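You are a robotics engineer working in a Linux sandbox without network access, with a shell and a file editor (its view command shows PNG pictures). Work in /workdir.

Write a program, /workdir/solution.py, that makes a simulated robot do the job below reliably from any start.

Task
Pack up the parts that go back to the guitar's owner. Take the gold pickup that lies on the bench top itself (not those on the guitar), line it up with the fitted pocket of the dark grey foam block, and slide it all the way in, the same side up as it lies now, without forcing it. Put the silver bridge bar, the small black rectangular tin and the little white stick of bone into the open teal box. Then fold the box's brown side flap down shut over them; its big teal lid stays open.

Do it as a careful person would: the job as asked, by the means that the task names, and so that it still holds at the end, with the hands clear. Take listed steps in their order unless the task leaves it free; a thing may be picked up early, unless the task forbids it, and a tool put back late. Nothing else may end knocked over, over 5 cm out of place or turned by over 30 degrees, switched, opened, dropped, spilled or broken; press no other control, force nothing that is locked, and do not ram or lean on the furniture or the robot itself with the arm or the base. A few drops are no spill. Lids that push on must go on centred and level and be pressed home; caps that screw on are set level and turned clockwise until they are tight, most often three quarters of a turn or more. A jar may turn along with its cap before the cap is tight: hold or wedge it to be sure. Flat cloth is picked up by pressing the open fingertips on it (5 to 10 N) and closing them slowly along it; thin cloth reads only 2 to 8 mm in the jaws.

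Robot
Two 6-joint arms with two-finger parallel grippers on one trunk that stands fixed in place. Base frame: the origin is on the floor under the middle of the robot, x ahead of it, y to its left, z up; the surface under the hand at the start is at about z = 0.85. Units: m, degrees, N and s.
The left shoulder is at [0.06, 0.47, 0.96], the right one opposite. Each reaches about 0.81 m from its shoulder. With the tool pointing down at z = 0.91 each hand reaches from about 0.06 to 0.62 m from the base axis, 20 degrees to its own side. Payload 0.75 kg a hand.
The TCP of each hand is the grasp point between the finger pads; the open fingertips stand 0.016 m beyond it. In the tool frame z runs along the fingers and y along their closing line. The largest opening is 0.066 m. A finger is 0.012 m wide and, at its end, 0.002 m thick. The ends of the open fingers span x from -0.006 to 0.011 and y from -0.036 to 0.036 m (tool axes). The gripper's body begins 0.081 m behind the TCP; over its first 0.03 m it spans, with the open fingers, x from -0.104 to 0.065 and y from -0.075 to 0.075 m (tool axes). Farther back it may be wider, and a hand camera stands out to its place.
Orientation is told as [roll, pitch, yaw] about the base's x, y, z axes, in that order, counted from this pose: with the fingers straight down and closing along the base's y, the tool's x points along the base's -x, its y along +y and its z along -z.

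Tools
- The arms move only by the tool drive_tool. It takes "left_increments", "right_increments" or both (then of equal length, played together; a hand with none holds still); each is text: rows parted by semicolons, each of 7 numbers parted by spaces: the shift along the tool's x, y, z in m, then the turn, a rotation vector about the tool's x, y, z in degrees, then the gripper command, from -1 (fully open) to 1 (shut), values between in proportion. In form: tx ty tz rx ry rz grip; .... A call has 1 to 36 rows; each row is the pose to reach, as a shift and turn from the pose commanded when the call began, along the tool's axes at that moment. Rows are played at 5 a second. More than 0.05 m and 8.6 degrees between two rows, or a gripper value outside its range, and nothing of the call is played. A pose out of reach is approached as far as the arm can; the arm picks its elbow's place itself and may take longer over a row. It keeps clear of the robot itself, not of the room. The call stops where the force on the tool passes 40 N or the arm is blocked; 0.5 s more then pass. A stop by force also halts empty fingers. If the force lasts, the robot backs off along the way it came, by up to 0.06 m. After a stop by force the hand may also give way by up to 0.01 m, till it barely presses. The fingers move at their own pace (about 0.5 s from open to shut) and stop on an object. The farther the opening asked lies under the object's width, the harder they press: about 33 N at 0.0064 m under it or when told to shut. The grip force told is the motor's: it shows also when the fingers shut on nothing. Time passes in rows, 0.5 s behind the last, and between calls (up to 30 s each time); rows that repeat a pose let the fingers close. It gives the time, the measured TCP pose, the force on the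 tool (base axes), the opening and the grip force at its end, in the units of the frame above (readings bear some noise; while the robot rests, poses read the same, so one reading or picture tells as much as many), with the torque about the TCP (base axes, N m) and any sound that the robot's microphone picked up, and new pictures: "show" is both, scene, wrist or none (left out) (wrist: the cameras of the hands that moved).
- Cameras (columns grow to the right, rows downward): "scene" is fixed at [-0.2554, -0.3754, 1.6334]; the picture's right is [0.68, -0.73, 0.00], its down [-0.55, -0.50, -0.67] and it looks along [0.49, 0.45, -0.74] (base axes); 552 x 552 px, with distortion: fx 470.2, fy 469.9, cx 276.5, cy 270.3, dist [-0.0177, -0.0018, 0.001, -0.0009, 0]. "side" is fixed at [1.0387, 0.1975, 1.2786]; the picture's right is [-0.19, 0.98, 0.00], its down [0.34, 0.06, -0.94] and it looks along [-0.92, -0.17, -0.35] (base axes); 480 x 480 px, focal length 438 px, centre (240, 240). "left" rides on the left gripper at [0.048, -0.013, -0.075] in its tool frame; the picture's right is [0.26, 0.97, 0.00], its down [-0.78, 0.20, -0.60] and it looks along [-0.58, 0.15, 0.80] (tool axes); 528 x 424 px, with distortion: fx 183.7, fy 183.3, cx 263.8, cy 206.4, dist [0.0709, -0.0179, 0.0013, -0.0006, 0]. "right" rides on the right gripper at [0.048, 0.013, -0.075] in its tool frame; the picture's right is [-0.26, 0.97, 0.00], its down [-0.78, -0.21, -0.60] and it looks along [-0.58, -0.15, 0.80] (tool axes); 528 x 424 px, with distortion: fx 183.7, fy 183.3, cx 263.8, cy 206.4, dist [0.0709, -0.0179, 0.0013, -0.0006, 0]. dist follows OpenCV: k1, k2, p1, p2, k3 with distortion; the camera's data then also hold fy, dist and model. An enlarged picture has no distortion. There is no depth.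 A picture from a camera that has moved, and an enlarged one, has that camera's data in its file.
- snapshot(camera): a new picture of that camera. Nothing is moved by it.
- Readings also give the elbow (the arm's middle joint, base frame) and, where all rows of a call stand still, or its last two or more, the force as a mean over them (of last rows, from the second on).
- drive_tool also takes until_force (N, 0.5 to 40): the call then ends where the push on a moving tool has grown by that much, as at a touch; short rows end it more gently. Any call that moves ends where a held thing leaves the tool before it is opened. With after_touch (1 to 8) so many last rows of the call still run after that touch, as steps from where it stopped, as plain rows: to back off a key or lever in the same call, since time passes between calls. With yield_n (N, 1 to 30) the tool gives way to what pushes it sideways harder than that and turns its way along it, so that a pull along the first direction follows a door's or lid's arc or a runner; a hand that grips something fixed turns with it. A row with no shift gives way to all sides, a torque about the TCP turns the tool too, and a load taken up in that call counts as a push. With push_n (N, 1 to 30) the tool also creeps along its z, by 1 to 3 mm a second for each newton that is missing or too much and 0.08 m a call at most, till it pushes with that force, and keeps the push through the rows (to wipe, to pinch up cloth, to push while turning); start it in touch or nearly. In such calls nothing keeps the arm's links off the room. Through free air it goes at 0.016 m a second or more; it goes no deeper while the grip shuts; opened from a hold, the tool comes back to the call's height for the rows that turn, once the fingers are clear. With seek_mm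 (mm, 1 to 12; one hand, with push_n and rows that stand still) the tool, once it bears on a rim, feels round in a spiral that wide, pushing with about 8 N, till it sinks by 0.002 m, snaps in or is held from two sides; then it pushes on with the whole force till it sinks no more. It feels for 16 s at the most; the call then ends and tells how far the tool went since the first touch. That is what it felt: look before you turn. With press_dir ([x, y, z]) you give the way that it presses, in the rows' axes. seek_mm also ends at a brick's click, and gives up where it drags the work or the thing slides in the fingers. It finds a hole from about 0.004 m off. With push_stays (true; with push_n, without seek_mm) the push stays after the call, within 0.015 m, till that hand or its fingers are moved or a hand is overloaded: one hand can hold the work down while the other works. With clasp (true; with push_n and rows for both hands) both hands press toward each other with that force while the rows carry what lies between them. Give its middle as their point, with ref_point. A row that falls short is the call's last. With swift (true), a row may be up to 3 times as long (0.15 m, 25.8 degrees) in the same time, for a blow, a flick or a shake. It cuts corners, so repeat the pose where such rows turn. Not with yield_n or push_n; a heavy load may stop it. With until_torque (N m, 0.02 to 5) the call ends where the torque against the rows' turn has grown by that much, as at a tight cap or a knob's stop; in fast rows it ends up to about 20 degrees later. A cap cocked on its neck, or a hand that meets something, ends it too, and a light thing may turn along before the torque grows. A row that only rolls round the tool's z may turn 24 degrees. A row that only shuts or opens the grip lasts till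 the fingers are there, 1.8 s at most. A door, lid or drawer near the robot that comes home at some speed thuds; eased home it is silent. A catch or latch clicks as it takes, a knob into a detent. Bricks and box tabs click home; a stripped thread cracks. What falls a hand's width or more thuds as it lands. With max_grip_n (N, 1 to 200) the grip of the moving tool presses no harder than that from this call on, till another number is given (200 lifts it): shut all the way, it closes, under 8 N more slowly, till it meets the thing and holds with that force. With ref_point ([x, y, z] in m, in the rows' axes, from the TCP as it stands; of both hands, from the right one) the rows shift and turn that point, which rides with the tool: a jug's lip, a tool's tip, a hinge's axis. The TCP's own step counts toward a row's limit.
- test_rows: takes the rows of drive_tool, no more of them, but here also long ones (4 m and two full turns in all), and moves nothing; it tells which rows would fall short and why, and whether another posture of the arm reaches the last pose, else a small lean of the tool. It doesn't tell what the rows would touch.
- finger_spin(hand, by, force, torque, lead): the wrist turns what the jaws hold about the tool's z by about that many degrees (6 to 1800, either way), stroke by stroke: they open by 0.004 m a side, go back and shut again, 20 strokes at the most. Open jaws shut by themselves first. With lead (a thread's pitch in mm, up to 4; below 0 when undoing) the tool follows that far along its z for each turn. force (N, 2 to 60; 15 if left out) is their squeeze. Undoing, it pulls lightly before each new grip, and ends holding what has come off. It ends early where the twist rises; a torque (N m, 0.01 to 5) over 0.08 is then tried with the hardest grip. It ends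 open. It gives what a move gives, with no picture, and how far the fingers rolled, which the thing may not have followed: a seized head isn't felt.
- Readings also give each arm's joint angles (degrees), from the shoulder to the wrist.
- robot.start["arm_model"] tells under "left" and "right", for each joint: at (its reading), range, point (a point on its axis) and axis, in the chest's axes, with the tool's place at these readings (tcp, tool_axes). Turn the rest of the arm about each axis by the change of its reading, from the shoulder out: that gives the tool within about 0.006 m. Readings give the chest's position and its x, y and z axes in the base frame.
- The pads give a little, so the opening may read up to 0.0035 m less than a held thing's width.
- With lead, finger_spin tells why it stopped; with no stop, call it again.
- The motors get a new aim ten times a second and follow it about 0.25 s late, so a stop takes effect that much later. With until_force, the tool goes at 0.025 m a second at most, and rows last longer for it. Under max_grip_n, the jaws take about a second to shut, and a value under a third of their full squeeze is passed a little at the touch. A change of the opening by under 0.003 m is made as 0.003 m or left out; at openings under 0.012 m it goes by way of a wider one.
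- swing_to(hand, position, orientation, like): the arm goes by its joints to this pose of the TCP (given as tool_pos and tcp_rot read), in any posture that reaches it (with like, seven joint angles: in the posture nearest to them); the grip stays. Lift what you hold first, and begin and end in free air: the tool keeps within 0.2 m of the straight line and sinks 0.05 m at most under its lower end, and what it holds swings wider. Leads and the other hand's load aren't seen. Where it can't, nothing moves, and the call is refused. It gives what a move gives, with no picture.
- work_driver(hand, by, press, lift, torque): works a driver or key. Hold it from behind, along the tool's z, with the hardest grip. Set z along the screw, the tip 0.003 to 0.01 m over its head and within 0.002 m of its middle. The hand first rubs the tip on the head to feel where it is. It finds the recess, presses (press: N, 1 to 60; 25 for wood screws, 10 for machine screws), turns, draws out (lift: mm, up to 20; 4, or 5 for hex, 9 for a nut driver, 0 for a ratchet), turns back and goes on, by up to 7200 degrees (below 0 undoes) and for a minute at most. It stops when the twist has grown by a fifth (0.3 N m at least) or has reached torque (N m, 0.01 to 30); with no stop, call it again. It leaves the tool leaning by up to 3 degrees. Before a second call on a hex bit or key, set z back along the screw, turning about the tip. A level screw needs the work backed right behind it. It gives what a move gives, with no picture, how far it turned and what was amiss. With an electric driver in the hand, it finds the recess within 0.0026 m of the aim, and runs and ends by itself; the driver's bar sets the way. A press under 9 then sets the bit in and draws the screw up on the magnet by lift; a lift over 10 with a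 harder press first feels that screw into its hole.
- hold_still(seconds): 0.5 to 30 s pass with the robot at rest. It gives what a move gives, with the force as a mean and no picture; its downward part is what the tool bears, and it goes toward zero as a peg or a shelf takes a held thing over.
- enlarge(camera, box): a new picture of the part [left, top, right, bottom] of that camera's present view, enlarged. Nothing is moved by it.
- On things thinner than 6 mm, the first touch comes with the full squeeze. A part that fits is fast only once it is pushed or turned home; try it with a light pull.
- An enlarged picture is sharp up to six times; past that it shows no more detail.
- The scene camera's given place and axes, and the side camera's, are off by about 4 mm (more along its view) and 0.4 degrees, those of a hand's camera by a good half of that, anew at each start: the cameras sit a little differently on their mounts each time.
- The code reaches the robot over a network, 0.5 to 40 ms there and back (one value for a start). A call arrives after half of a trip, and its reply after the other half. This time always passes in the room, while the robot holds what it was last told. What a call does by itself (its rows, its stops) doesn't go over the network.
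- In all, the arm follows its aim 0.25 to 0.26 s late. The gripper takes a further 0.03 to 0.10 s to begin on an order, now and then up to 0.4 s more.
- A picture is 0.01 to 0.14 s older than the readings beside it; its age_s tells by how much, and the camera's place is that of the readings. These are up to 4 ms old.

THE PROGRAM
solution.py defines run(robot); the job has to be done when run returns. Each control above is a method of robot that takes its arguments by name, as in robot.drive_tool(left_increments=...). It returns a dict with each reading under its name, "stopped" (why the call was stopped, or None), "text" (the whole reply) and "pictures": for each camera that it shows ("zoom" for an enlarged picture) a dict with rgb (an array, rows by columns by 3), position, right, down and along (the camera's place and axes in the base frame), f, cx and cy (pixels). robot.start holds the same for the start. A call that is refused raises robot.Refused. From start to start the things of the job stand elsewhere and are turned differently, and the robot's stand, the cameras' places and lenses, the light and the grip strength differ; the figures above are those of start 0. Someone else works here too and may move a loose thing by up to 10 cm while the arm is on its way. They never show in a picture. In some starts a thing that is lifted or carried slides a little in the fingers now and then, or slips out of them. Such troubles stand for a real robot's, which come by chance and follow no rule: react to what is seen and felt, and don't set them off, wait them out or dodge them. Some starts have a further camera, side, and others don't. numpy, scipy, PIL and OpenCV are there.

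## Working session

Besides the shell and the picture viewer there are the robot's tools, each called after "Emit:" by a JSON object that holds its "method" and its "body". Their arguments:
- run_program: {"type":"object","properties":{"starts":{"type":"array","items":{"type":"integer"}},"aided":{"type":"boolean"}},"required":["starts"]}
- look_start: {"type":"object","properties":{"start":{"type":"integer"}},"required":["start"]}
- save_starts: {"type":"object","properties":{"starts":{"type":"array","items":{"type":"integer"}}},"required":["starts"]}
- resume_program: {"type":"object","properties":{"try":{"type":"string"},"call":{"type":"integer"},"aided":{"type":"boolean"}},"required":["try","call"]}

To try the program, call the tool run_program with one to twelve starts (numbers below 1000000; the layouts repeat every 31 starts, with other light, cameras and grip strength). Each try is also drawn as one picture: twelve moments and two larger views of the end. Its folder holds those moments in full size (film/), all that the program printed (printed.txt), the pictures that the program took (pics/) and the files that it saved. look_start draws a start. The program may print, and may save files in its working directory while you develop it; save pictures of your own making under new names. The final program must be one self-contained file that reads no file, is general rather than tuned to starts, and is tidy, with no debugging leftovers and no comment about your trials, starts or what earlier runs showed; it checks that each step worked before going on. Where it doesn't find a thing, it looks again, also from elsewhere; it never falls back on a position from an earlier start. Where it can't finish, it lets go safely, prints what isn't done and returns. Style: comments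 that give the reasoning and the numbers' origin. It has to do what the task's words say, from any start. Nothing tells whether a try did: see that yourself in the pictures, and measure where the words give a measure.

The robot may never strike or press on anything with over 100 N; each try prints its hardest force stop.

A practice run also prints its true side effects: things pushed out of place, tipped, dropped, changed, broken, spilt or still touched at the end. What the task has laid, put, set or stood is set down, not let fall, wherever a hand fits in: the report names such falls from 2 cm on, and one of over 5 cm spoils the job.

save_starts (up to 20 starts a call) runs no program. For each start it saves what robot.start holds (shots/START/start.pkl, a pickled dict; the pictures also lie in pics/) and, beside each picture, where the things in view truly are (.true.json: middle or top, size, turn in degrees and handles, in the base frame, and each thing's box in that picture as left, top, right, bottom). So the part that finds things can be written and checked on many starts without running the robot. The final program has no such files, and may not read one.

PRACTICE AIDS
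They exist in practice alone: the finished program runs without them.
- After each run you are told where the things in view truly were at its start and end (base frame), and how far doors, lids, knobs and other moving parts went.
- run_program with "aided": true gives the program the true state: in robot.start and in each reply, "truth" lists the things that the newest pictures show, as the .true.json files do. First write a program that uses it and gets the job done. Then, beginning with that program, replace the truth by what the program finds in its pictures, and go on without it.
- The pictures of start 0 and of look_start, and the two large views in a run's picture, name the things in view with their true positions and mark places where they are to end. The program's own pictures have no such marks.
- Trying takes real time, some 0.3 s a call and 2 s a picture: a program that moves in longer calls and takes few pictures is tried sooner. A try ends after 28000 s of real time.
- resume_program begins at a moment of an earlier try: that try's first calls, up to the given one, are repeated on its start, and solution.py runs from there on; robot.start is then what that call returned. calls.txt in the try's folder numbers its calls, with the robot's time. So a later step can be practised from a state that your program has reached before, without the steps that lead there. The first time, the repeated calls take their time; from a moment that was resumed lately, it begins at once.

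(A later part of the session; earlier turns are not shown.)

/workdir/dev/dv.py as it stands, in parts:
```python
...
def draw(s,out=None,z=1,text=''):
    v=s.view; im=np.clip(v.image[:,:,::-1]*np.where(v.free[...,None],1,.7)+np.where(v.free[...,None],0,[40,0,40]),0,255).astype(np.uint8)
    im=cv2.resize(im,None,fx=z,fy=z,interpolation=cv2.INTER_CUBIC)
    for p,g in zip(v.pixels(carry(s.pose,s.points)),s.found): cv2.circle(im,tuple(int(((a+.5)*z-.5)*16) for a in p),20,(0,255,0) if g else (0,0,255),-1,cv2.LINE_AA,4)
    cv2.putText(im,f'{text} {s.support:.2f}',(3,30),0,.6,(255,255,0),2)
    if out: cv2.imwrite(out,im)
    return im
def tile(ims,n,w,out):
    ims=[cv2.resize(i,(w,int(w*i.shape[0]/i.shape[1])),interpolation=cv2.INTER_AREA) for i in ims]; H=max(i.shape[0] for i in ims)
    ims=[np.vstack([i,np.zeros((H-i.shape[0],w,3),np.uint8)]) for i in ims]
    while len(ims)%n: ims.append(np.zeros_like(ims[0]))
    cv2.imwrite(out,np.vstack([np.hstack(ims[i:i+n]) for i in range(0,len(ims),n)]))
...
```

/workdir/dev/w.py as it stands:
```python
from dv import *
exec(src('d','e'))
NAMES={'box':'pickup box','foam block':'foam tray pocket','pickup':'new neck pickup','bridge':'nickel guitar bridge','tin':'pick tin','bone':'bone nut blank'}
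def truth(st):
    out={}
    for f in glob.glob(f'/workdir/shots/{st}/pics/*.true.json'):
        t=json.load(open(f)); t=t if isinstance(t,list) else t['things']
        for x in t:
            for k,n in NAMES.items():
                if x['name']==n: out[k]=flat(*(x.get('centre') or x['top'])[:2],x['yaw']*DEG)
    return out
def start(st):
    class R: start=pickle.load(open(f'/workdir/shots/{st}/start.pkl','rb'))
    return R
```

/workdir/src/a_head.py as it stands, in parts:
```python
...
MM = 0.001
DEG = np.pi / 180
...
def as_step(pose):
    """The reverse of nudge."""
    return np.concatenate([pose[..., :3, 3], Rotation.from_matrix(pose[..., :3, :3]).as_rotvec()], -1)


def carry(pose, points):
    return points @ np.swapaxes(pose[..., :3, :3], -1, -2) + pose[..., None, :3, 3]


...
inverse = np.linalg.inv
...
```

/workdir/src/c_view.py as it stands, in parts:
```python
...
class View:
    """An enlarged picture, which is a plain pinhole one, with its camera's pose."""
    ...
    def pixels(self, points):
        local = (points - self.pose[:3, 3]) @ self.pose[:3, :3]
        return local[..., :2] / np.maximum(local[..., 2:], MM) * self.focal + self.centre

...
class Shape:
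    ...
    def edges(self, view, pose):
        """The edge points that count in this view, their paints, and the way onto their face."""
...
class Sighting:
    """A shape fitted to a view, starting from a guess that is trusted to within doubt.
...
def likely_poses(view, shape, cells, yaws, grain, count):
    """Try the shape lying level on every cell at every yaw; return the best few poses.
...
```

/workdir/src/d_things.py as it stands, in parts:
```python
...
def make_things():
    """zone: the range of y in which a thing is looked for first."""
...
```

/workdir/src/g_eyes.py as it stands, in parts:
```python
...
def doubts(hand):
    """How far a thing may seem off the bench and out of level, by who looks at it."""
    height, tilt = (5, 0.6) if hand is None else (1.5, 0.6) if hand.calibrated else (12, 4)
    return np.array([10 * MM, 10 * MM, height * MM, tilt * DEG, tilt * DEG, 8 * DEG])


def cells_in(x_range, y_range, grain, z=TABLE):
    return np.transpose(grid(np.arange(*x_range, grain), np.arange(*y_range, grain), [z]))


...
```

```bash
cd /workdir; head -52 runs/009_start2/printed.txt; echo; head -42 runs/009_start8/printed.txt
cat > dev/lg.py <<'E'
from w import *
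def load(run): return pickle.load(open(glob.glob(f'/workdir/runs/{run}/log.pkl')[0],'rb'))
def view(r):
    v=View(dict(r,rgb=cv2.imdecode(r['jpg'],1)),r['pose']); v.free=np.unpackbits(r['free'])[:v.free.size].reshape(v.free.shape); return v
TH={t.name:t for t in make_things()}
def show(r,text=''):
    v=view(r); im=np.clip(v.image[:,:,::-1]*np.where(v.free[...,None],1,.7)+np.where(v.free[...,None],0,[40,0,40]),0,255).astype(np.uint8)
    fits=[(n,p,(0,255,0)) for n,p,s in r['fits']] or ([(r['tag'][5:],r['guess'],(0,0,255))] if 'guess' in r else [])
    for n,p,c in fits:
        for q in v.pixels(carry(p,TH[n].shape.edges(v,p)[0][::2])): cv2.circle(im,tuple(int(np.clip(a,-999,999)*16) for a in q),16,c,-1,cv2.LINE_AA,4)
    cv2.putText(im,f"{text} {r['cam']} {r['tag']} {[round(float(f[2]),2) for f in r['fits']]}",(3,20),0,.6,(255,255,0),2); return im
if __name__=='__main__':
    ims=[]
    for a in sys.argv[3:]:
        if '_' in a: L=load(a)
        else:
            for i in (range(int(a.split('-')[0]),int(a.split('-')[1])+1) if '-' in a else [int(a)]): ims.append(show(L[i],str(i)))
    tile(ims,int(sys.argv[1]),int(sys.argv[2]),'/workdir/tmp/a.png')
E
python3 dev/lg.py 5 340 009_start2 0 8 9 10 11 17-26 41 42 43 44 47 52 53 54 55 56
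```

```text
  fingers left [-0.7 -0.1 -1.7] 0.82
  fingers right [-0.2  0.3  0.2] 0.83
calibrate ['', 'foam block'] t 10.1
  [8] t15 l spot foam block 0.78 d[-10.3   0.    2.6] err [-7.3 -2.   2.6] yaw 1.4
  calib 1 [ 0.   0.2  0.2  1.6 -0.4 -0.   0.1  0. ] worst 0.6
  [9] t18 l spot foam block 0.97 d[ 0.  -1.7 -1. ] err [ 2.5  2.6 -1. ] yaw 1.7
  calib 2 [-0.  -0.   0.6  1.4 -0.5  0.3 -0.2  0.4] worst 1.2
  [10] t22 l spot foam block 0.85 d[-0.7  3.1 -2.7] err [ 0.2  6.7 -2.7] yaw 1.4
  calib 3 [ 0.   0.4 -0.3  1.7 -0.2  1.2  0.1  0.9] worst 2.4
  [11] t25 l spot foam block 0.68 d[ 1.4  2.1 -1.4] err [ 5.2  6.1 -1.4] yaw 0.3
  calib 4 [ 0.  -0.2  0.5  1.6 -0.3  1.8  0.3  1.7] worst 3.2
locate ['', 'box'] t 31.2
  [14] t31 l spot box NONE
  [15] t36 l spot box 0.79 d[-0.6  7.  -2.3] err [ 2.4  5.  -2.3] yaw 1.3
seat_pickup [] t 35.8
  [16] t36 l spot pickup NONE
  [17] t40 l spot pickup 0.92 d[-3.7  8.3  0.7] err [-0.7  6.3  0.7] yaw 0.5
  grip 49 -> 48.8
  [18] t43 l spot pickup 0.89 d[ 0.6 -0.9  0.1] err [-0.1  5.4  0.1] yaw 0.4
  [19] t45 l spot pickup 0.92 d[ 0.8 -0.8  0.5] err [0.6 4.6 0.5] yaw 0.4
  contact move miss [-0.2  0.8  0. ] F [1.3, -0.7, 6.4]
  grip 0 -> 36.6
  [20] load 0.78 hold [-0.4 -0.1 -7.8] [  0.4   0.2 179.8] in foam [-105.7 -125.3   72.8] [   0.6    0.1 -105.8] ([0.924, 0.953], 0)
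   truth moved pickup [  36. -161.] yaw -73 [0.9, 0.944] 10
  [21] t56 l spot foam block 0.55 d[ 1.3 -0.1 -0.1] err [ 2.9  6.  -0.1] yaw -0.1
  [22] load 0.73 hold [-0.3 -0.1 -7.3] [  0.1   0.4 179.8] in foam [-1.9 -2.1 56.7] [   9.2   -5.9 -179. ] ([0.9, 0.944], 10)
  [23] t58 l spot foam block 0.61 d[-0.3  0.3 -0.3] err [ 2.6  6.2 -0.3] yaw -0.1
  [24] load 0.85 hold [-0.3  0.  -7.5] [ -0.1   0.3 179.9] in foam [-0.9 -1.7 37.2] [ 10.2  -5.8 179.6] ([0.881, 0.925], 11)
  contact move miss [ 0.1 -1.6 -0. ] F [-0.7, -0.6, -1.5]
  [25] t67 l spot foam block 0.59 d[ 0.3 -0.4  0. ] err [3.  5.8 0. ] yaw 0.8
  [26] load 0.65 hold [-0.4  0.1 -7.3] [ -0.4   0.2 179.9] in foam [ 0.7  0.4 17.8] [ -0.1  -0.1 180. ] ([0.868, 0.898], 0)
  grip 49 -> 49.5
  [27] t71 l spot pickup 0.72 d[-0.5  2.5  0. ] err [2.8 5.6 4. ] yaw 0.8
{'pu': ([0.854, 0.884], 0), 'box flap': 126.0, 'box lid': 118.2, 'pick tin lid': -0.0}
calibrate ['', 'box'] t 76.2
  [28] t81 r spot box 0.74 d[-3.2  1.7  3.5] err [-0.9  6.7  3.5] yaw 2.7
  calib 1 [0.  0.2 0.2 0.1 0.5 0.  0.  0. ] worst 0.2
  [29] t84 r spot box 0.68 d[ 3.5 -0.3 -1. ] err [-1.4  2.5 -1. ] yaw 2.5
  calib 2 [-0.  -0.6  1.4 -0.1  0.2  2.3 -0.   0.4] worst 2.1
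  [30] t88 r spot box 0.70 d[-3.5 -1.8 -1.8] err [-7.6 -3.3 -1.8] yaw 0.1
  calib 3 [-0.  -0.   0.3 -0.1  0.8  0.6  0.3 -0.5] worst 3.9
  [31] t91 r spot box 0.75 d[-2.3 -1.6 -2.4] err [-6.5 -2.4 -2.4] yaw 1.7
  calib 4 [-0.  -0.   0.6 -0.4  0.4  2.6 -0.3 -2. ] worst 4.4
  calib 1 [ 0.   0.1 -0.  -0.9 -1.3  0.7  0.  -0. ] worst 0.5
  [32] t94 r spot box 0.73 d[ 4.4 -2.1  1.6] err [9.4 8.6 1.6] yaw 1.5
  calib 2 [ 0.  -0.1  0.5 -0.7 -0.3  2.8 -0.1 -0.1] worst 1.7
  [33] t98 r spot box 0.77 d[1.9 0.7 2.4] err [3.1 3.1 2.4] yaw 0.1
  calib 3 [-0.   0.1  0.6 -0.4 -0.3  2.4 -1.2  0.1] worst 2.3
  [34] t100 r spot box 0.72 d[3.3 0.6 0.3] err [3.  3.7 0.3] yaw 0.3
  calib 4 [-0.   0.1  0.7 -0.3 -0.   3.  -1.3 -0.8] worst 4.0
locate ['', 'bridge'] t 106.6
  [37] t107 r spot bridge 0.58 d[-4.   3.4  0.2] err [-1.   1.4  0.2] yaw -0.1

  fingers left [-1.7  3.9  2.2] 0.89
  fingers right [ 0.1 -0.5 -0.4] 0.85
calibrate ['', 'foam block'] t 10.8
  [8] t15 l spot foam block 0.83 d[13.8  7.4  1.9] err [16.8  5.4  1.9] yaw 0.4
  calib 1 [ 0.   0.1  0.2 -3.7  0.7  0.  -0.   0. ] worst 1.5
  [9] t18 l spot foam block 0.83 d[-2.6 -1.  -2.6] err [ -9.8 -11.6  -2.6] yaw -0.2
  calib 2 [-0.  -0.7  1.  -3.7  1.2  0.4 -0.4  0.1] worst 1.5
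  [10] t22 l spot foam block 0.97 d[-0.   1.5 -3.1] err [-13.7  -4.   -3.1] yaw -0.2
  calib 3 [-0.  -0.7  1.  -3.6  1.3  0.3  0.6  0.5] worst 1.6
  [11] t25 l spot foam block 0.81 d[ 1.4 -1.1 -0. ] err [-11.6  -5.4  -0. ] yaw -0.2
  calib 4 [-0.  -0.8  1.  -3.5  1.2  0.9  0.5  0.8] worst 2.1
locate ['', 'box'] t 30.2
  [14] t30 l spot box NONE
  [15] t35 l spot box NONE
TROUBLE the box is not to be seen
seat_pickup [] t 34.8
  [16] t35 l spot pickup NONE
  [17] t40 l spot pickup NONE
TROUBLE the pickup is not to be seen
{'pu': ([0.85, 0.879], 0), 'box flap': 126.0, 'box lid': 118.2, 'pick tin lid': -0.0}
calibrate ['', 'box'] t 42.6
  [18] t48 r spot box 0.60 d[-10.5  -0.4  -4.8] err [-7.5 -2.4 -4.8] yaw -1.1
  calib 1 [ 0.  -0.3 -0.3 -0.8 -0.2 -0.2 -0.1 -0. ] worst 0.3
  [19] t52 r spot box 0.71 d[2.1 0.8 4.1] err [ 1.7 -2.1  4.1] yaw -1.0
  calib 2 [-0.  -1.   0.6 -1.5 -0.8  0.5  1.   1.1] worst 1.7
  [20] t56 r spot box 0.73 d[-0.4 -0.6  1.7] err [ 4.  -6.   1.7] yaw -2.1
  calib 3 [ 0.  -0.5  0.2 -1.6 -0.6  0.4  0.2  1.4] worst 2.1
  [21] t58 r spot box NONE
  [22] t62 r spot box 0.65 d[ 1.9 -4.3  1.4] err [ 4.9 -6.3  1.4] yaw -1.9
  calib 4 [-0.  -0.5  0.2 -1.6 -0.7  0.2  0.2  1.2] worst 3.0
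locate ['', 'bridge'] t 68.0
  [25] t68 r spot bridge 0.90 d[-0.9 -3.  -3. ] err [ 2.1 -5.  -3. ] yaw -1.9
locate ['', 'tin'] t 68.0
  [26] t68 r spot tin 0.78 d[-4.5 -6.   0.4] err [-1.5 -8.   0.4] yaw -2.3
locate ['', 'bone'] t 68.0
  [27] t68 r spot bone 0.83 d[ 2.6 -3.2  0.5] err [ 5.6 -5.2  0.5] yaw -2.4
pack ['bridge'] t 68.0
  [28] t68 r spot bridge 0.89 d[-0.  -0.  -3.1] err [ 2.1 -5.  -3.1] yaw -1.9
  grip 24 -> 23.8
  [29] t72 r spot bridge 0.76 d[ 1.4 -0.  -2.8] err [ 3.6 -5.1 -2.8] yaw -2.3
  [30] t74 r spot bridge 0.66 d[ 0.1  0.4 -0.5] err [ 3.7 -4.6 -0.5] yaw -2.0
  contact move miss [ 0.  -1.  -1.1] F [3.6, 2.1, 10.9]
```

View /workdir/tmp/a.png

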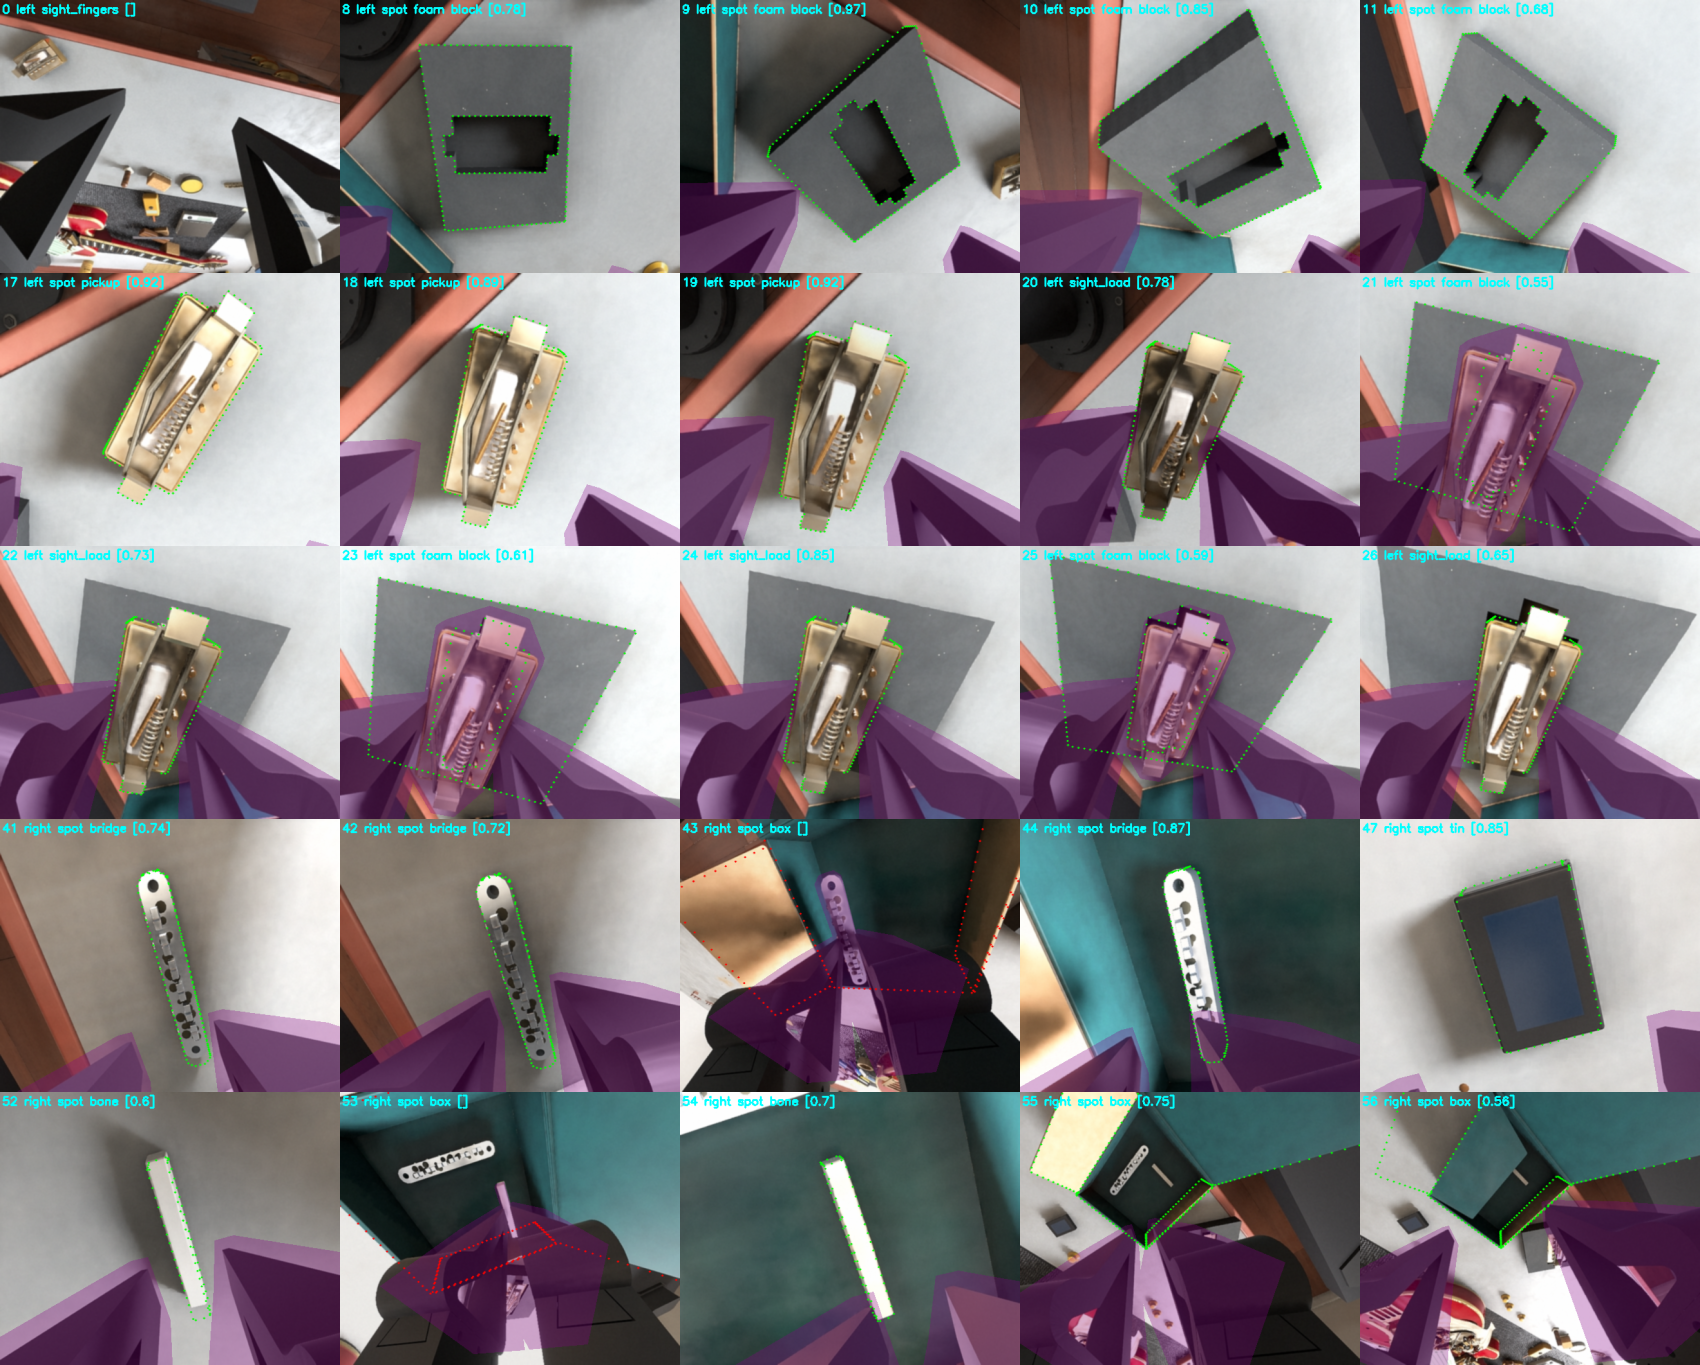

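```bash
cd /workdir; python3 dev/lg.py 5 340 009_start8 0 1 2-7 12-17 21 23 24 32 35 42-44 47 48 49
```

```text
(no output)
```

View /workdir/tmp/a.png

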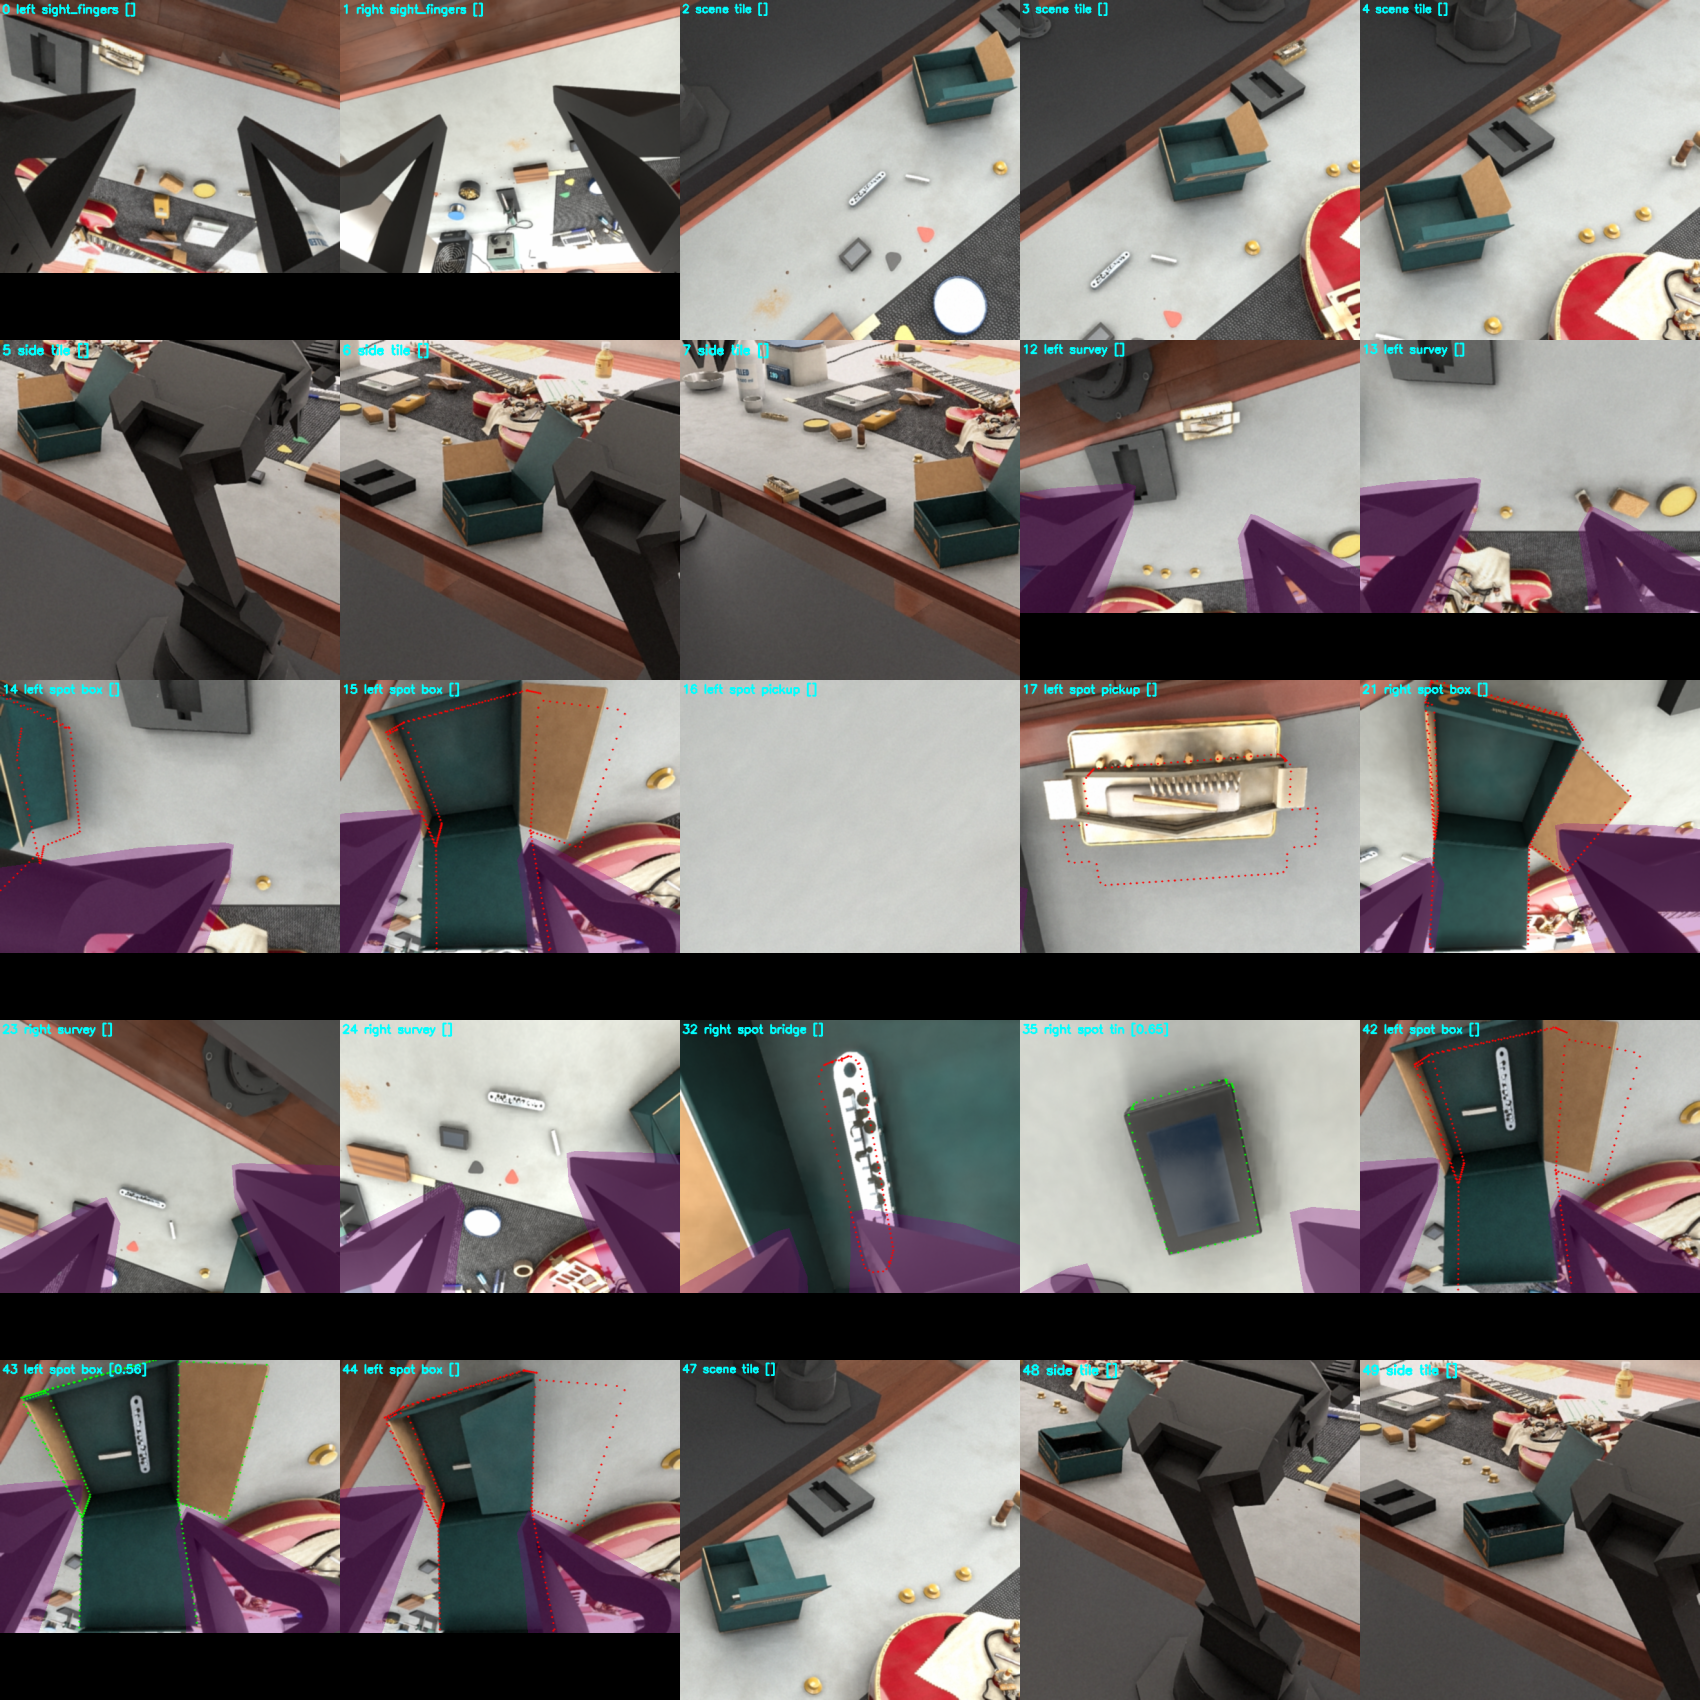

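```bash
cd /workdir; cat > dev/s1.py <<'E'
from lg import *
exec(src('g'))
L=load('009_start8'); ims=[]
class H: calibrated=True
for i in (15,17,21,42,32):
    r=L[i]; v=view(r); t=TH[r['tag'][5:]]; x,y,z=r['guess'][:3,3]; H.calibrated=r['calibrated']
    if i==32: t.shape=t.shape_in_box
    P=likely_poses(v,t.shape,cells_in((x-.05,x+.05),(y-.05,y+.05),t.grain,z),t.yaws,t.grain,5)
    F=[Sighting(v,t.shape,p,doubts(H),1.5*t.grain) for p in P]
    for p,f in zip(P,F): print(i,as_step(inverse(r['guess'])@p)/([MM]*3+[DEG]*3),as_step(inverse(r['guess'])@f.pose)/([MM]*3+[DEG]*3),round(f.support,2))
    ims.append(draw(F[0]))
tile(ims,3,528,'tmp/a.png')
E
python3 dev/s1.py
```

```text
15 [ 17.84 -10.28   0.     0.     0.     4.  ] [ 13.01 -13.25  -0.43  -0.23   0.52  -0.48] 0.49
15 [15.08 25.39  0.    0.    0.   -5.  ] [15.1  17.09 -0.6  -0.11  0.19 -5.58] 0.11
15 [  10.96   32.25    0.     -0.     -0.   -176.  ] [  12.1    23.12   -0.46   -0.6    -0.06 -177.25] 0.08
15 [ -9.59 -26.76   0.     0.     0.    -5.  ] [ -9.58 -25.02  -0.32   0.27   0.25  -7.35] 0.12
15 [  19.17   65.18    0.     -0.     -0.   -176.  ] [  13.87   62.86    1.4     0.47    0.35 -175.84] 0.13
17 [-3.03  9.74  0.    0.    0.   12.92] [-4.01  8.73 -0.82  0.19  0.19  8.99] 0.18
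17 [24.39 16.64  0.    0.    0.   19.85] [25.82 17.38  0.16  0.05 -0.03 18.4 ] 0.08
17 [-11.83  16.86   0.     0.     0.   -21.69] [-11.62  15.94   0.08   0.04   0.02 -22.53] 0.13
17 [10.79 31.3   0.    0.    0.   40.62] [ 8.5  30.04  0.69  0.05 -0.01 39.06] 0.17
17 [ 6.39 34.86  0.    0.    0.   -0.92] [ 7.22 33.02 -0.82  0.07  0.05 -2.34] 0.22
21 [-5.94 12.84  0.    0.    0.   -3.04] [-2.62  9.48 -5.4   3.07 -0.88 -2.35] 0.32
21 [-9.92 48.39  0.    0.    0.   -3.04] [ 2.09 33.27  2.66  7.17 -3.81 -3.31] 0.21
21 [-20.1  -53.55   0.     0.     0.   -21.04] [-13.36 -41.02 -13.89  -1.15  -2.57 -12.53] 0.16
21 [  2.4  -29.43   0.     0.     0.     5.96] [  0.56 -35.05   1.82   2.31   1.23   3.  ] 0.18
21 [   9.85   32.6     0.     -0.     -0.   -165.04] [  11.46    7.42    8.66    6.85   -6.3  -171.94] 0.13
42 [ 20.1 -27.5   0.    0.    0.    5.8] [ 15.76 -15.59   0.46  -0.6    0.89   1.41] 0.48
42 [16.21  8.07  0.    0.    0.   -3.2 ] [16.78 -3.35 -1.87 -0.65 -0.02 -1.17] 0.24
42 [ 11.88  14.79   0.     0.     0.   176.8 ] [  13.21    3.84    0.4    -0.27    0.17 -178.65] 0.15
42 [-15.47 -31.38   0.     0.     0.   -21.2 ] [-15.55 -26.46   1.17   0.24  -0.07 -20.72] 0.08
42 [64.78 -8.22  0.    0.    0.   23.8 ] [66.06 -8.24  1.21 -0.05  0.15 25.86] 0.11
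32 [   1.02   -5.29    0.     -0.     -0.   -178.09] [  1.09  -3.96  -1.75  -0.36  -0.81 178.23] 0.31
32 [  25.18   -4.01    0.     -0.     -0.   -178.09] [ 32.54  -5.34  -0.22  -0.09  -0.23 179.71] 0.36
32 [  38.52   -2.56    0.     -0.     -0.   -172.95] [  37.6    -2.2    -0.48    0.12    0.54 -177.61] 0.21
32 [  12.74   -1.31    0.     -0.     -0.   -178.09] [ 12.78  -2.59  -0.01   0.    -0.   179.91] 0.33
32 [-11.41  -2.59   0.     0.     0.   176.77] [ -11.69   -2.54   -0.09   -0.19   -0.01 -180.  ] 0.39
```

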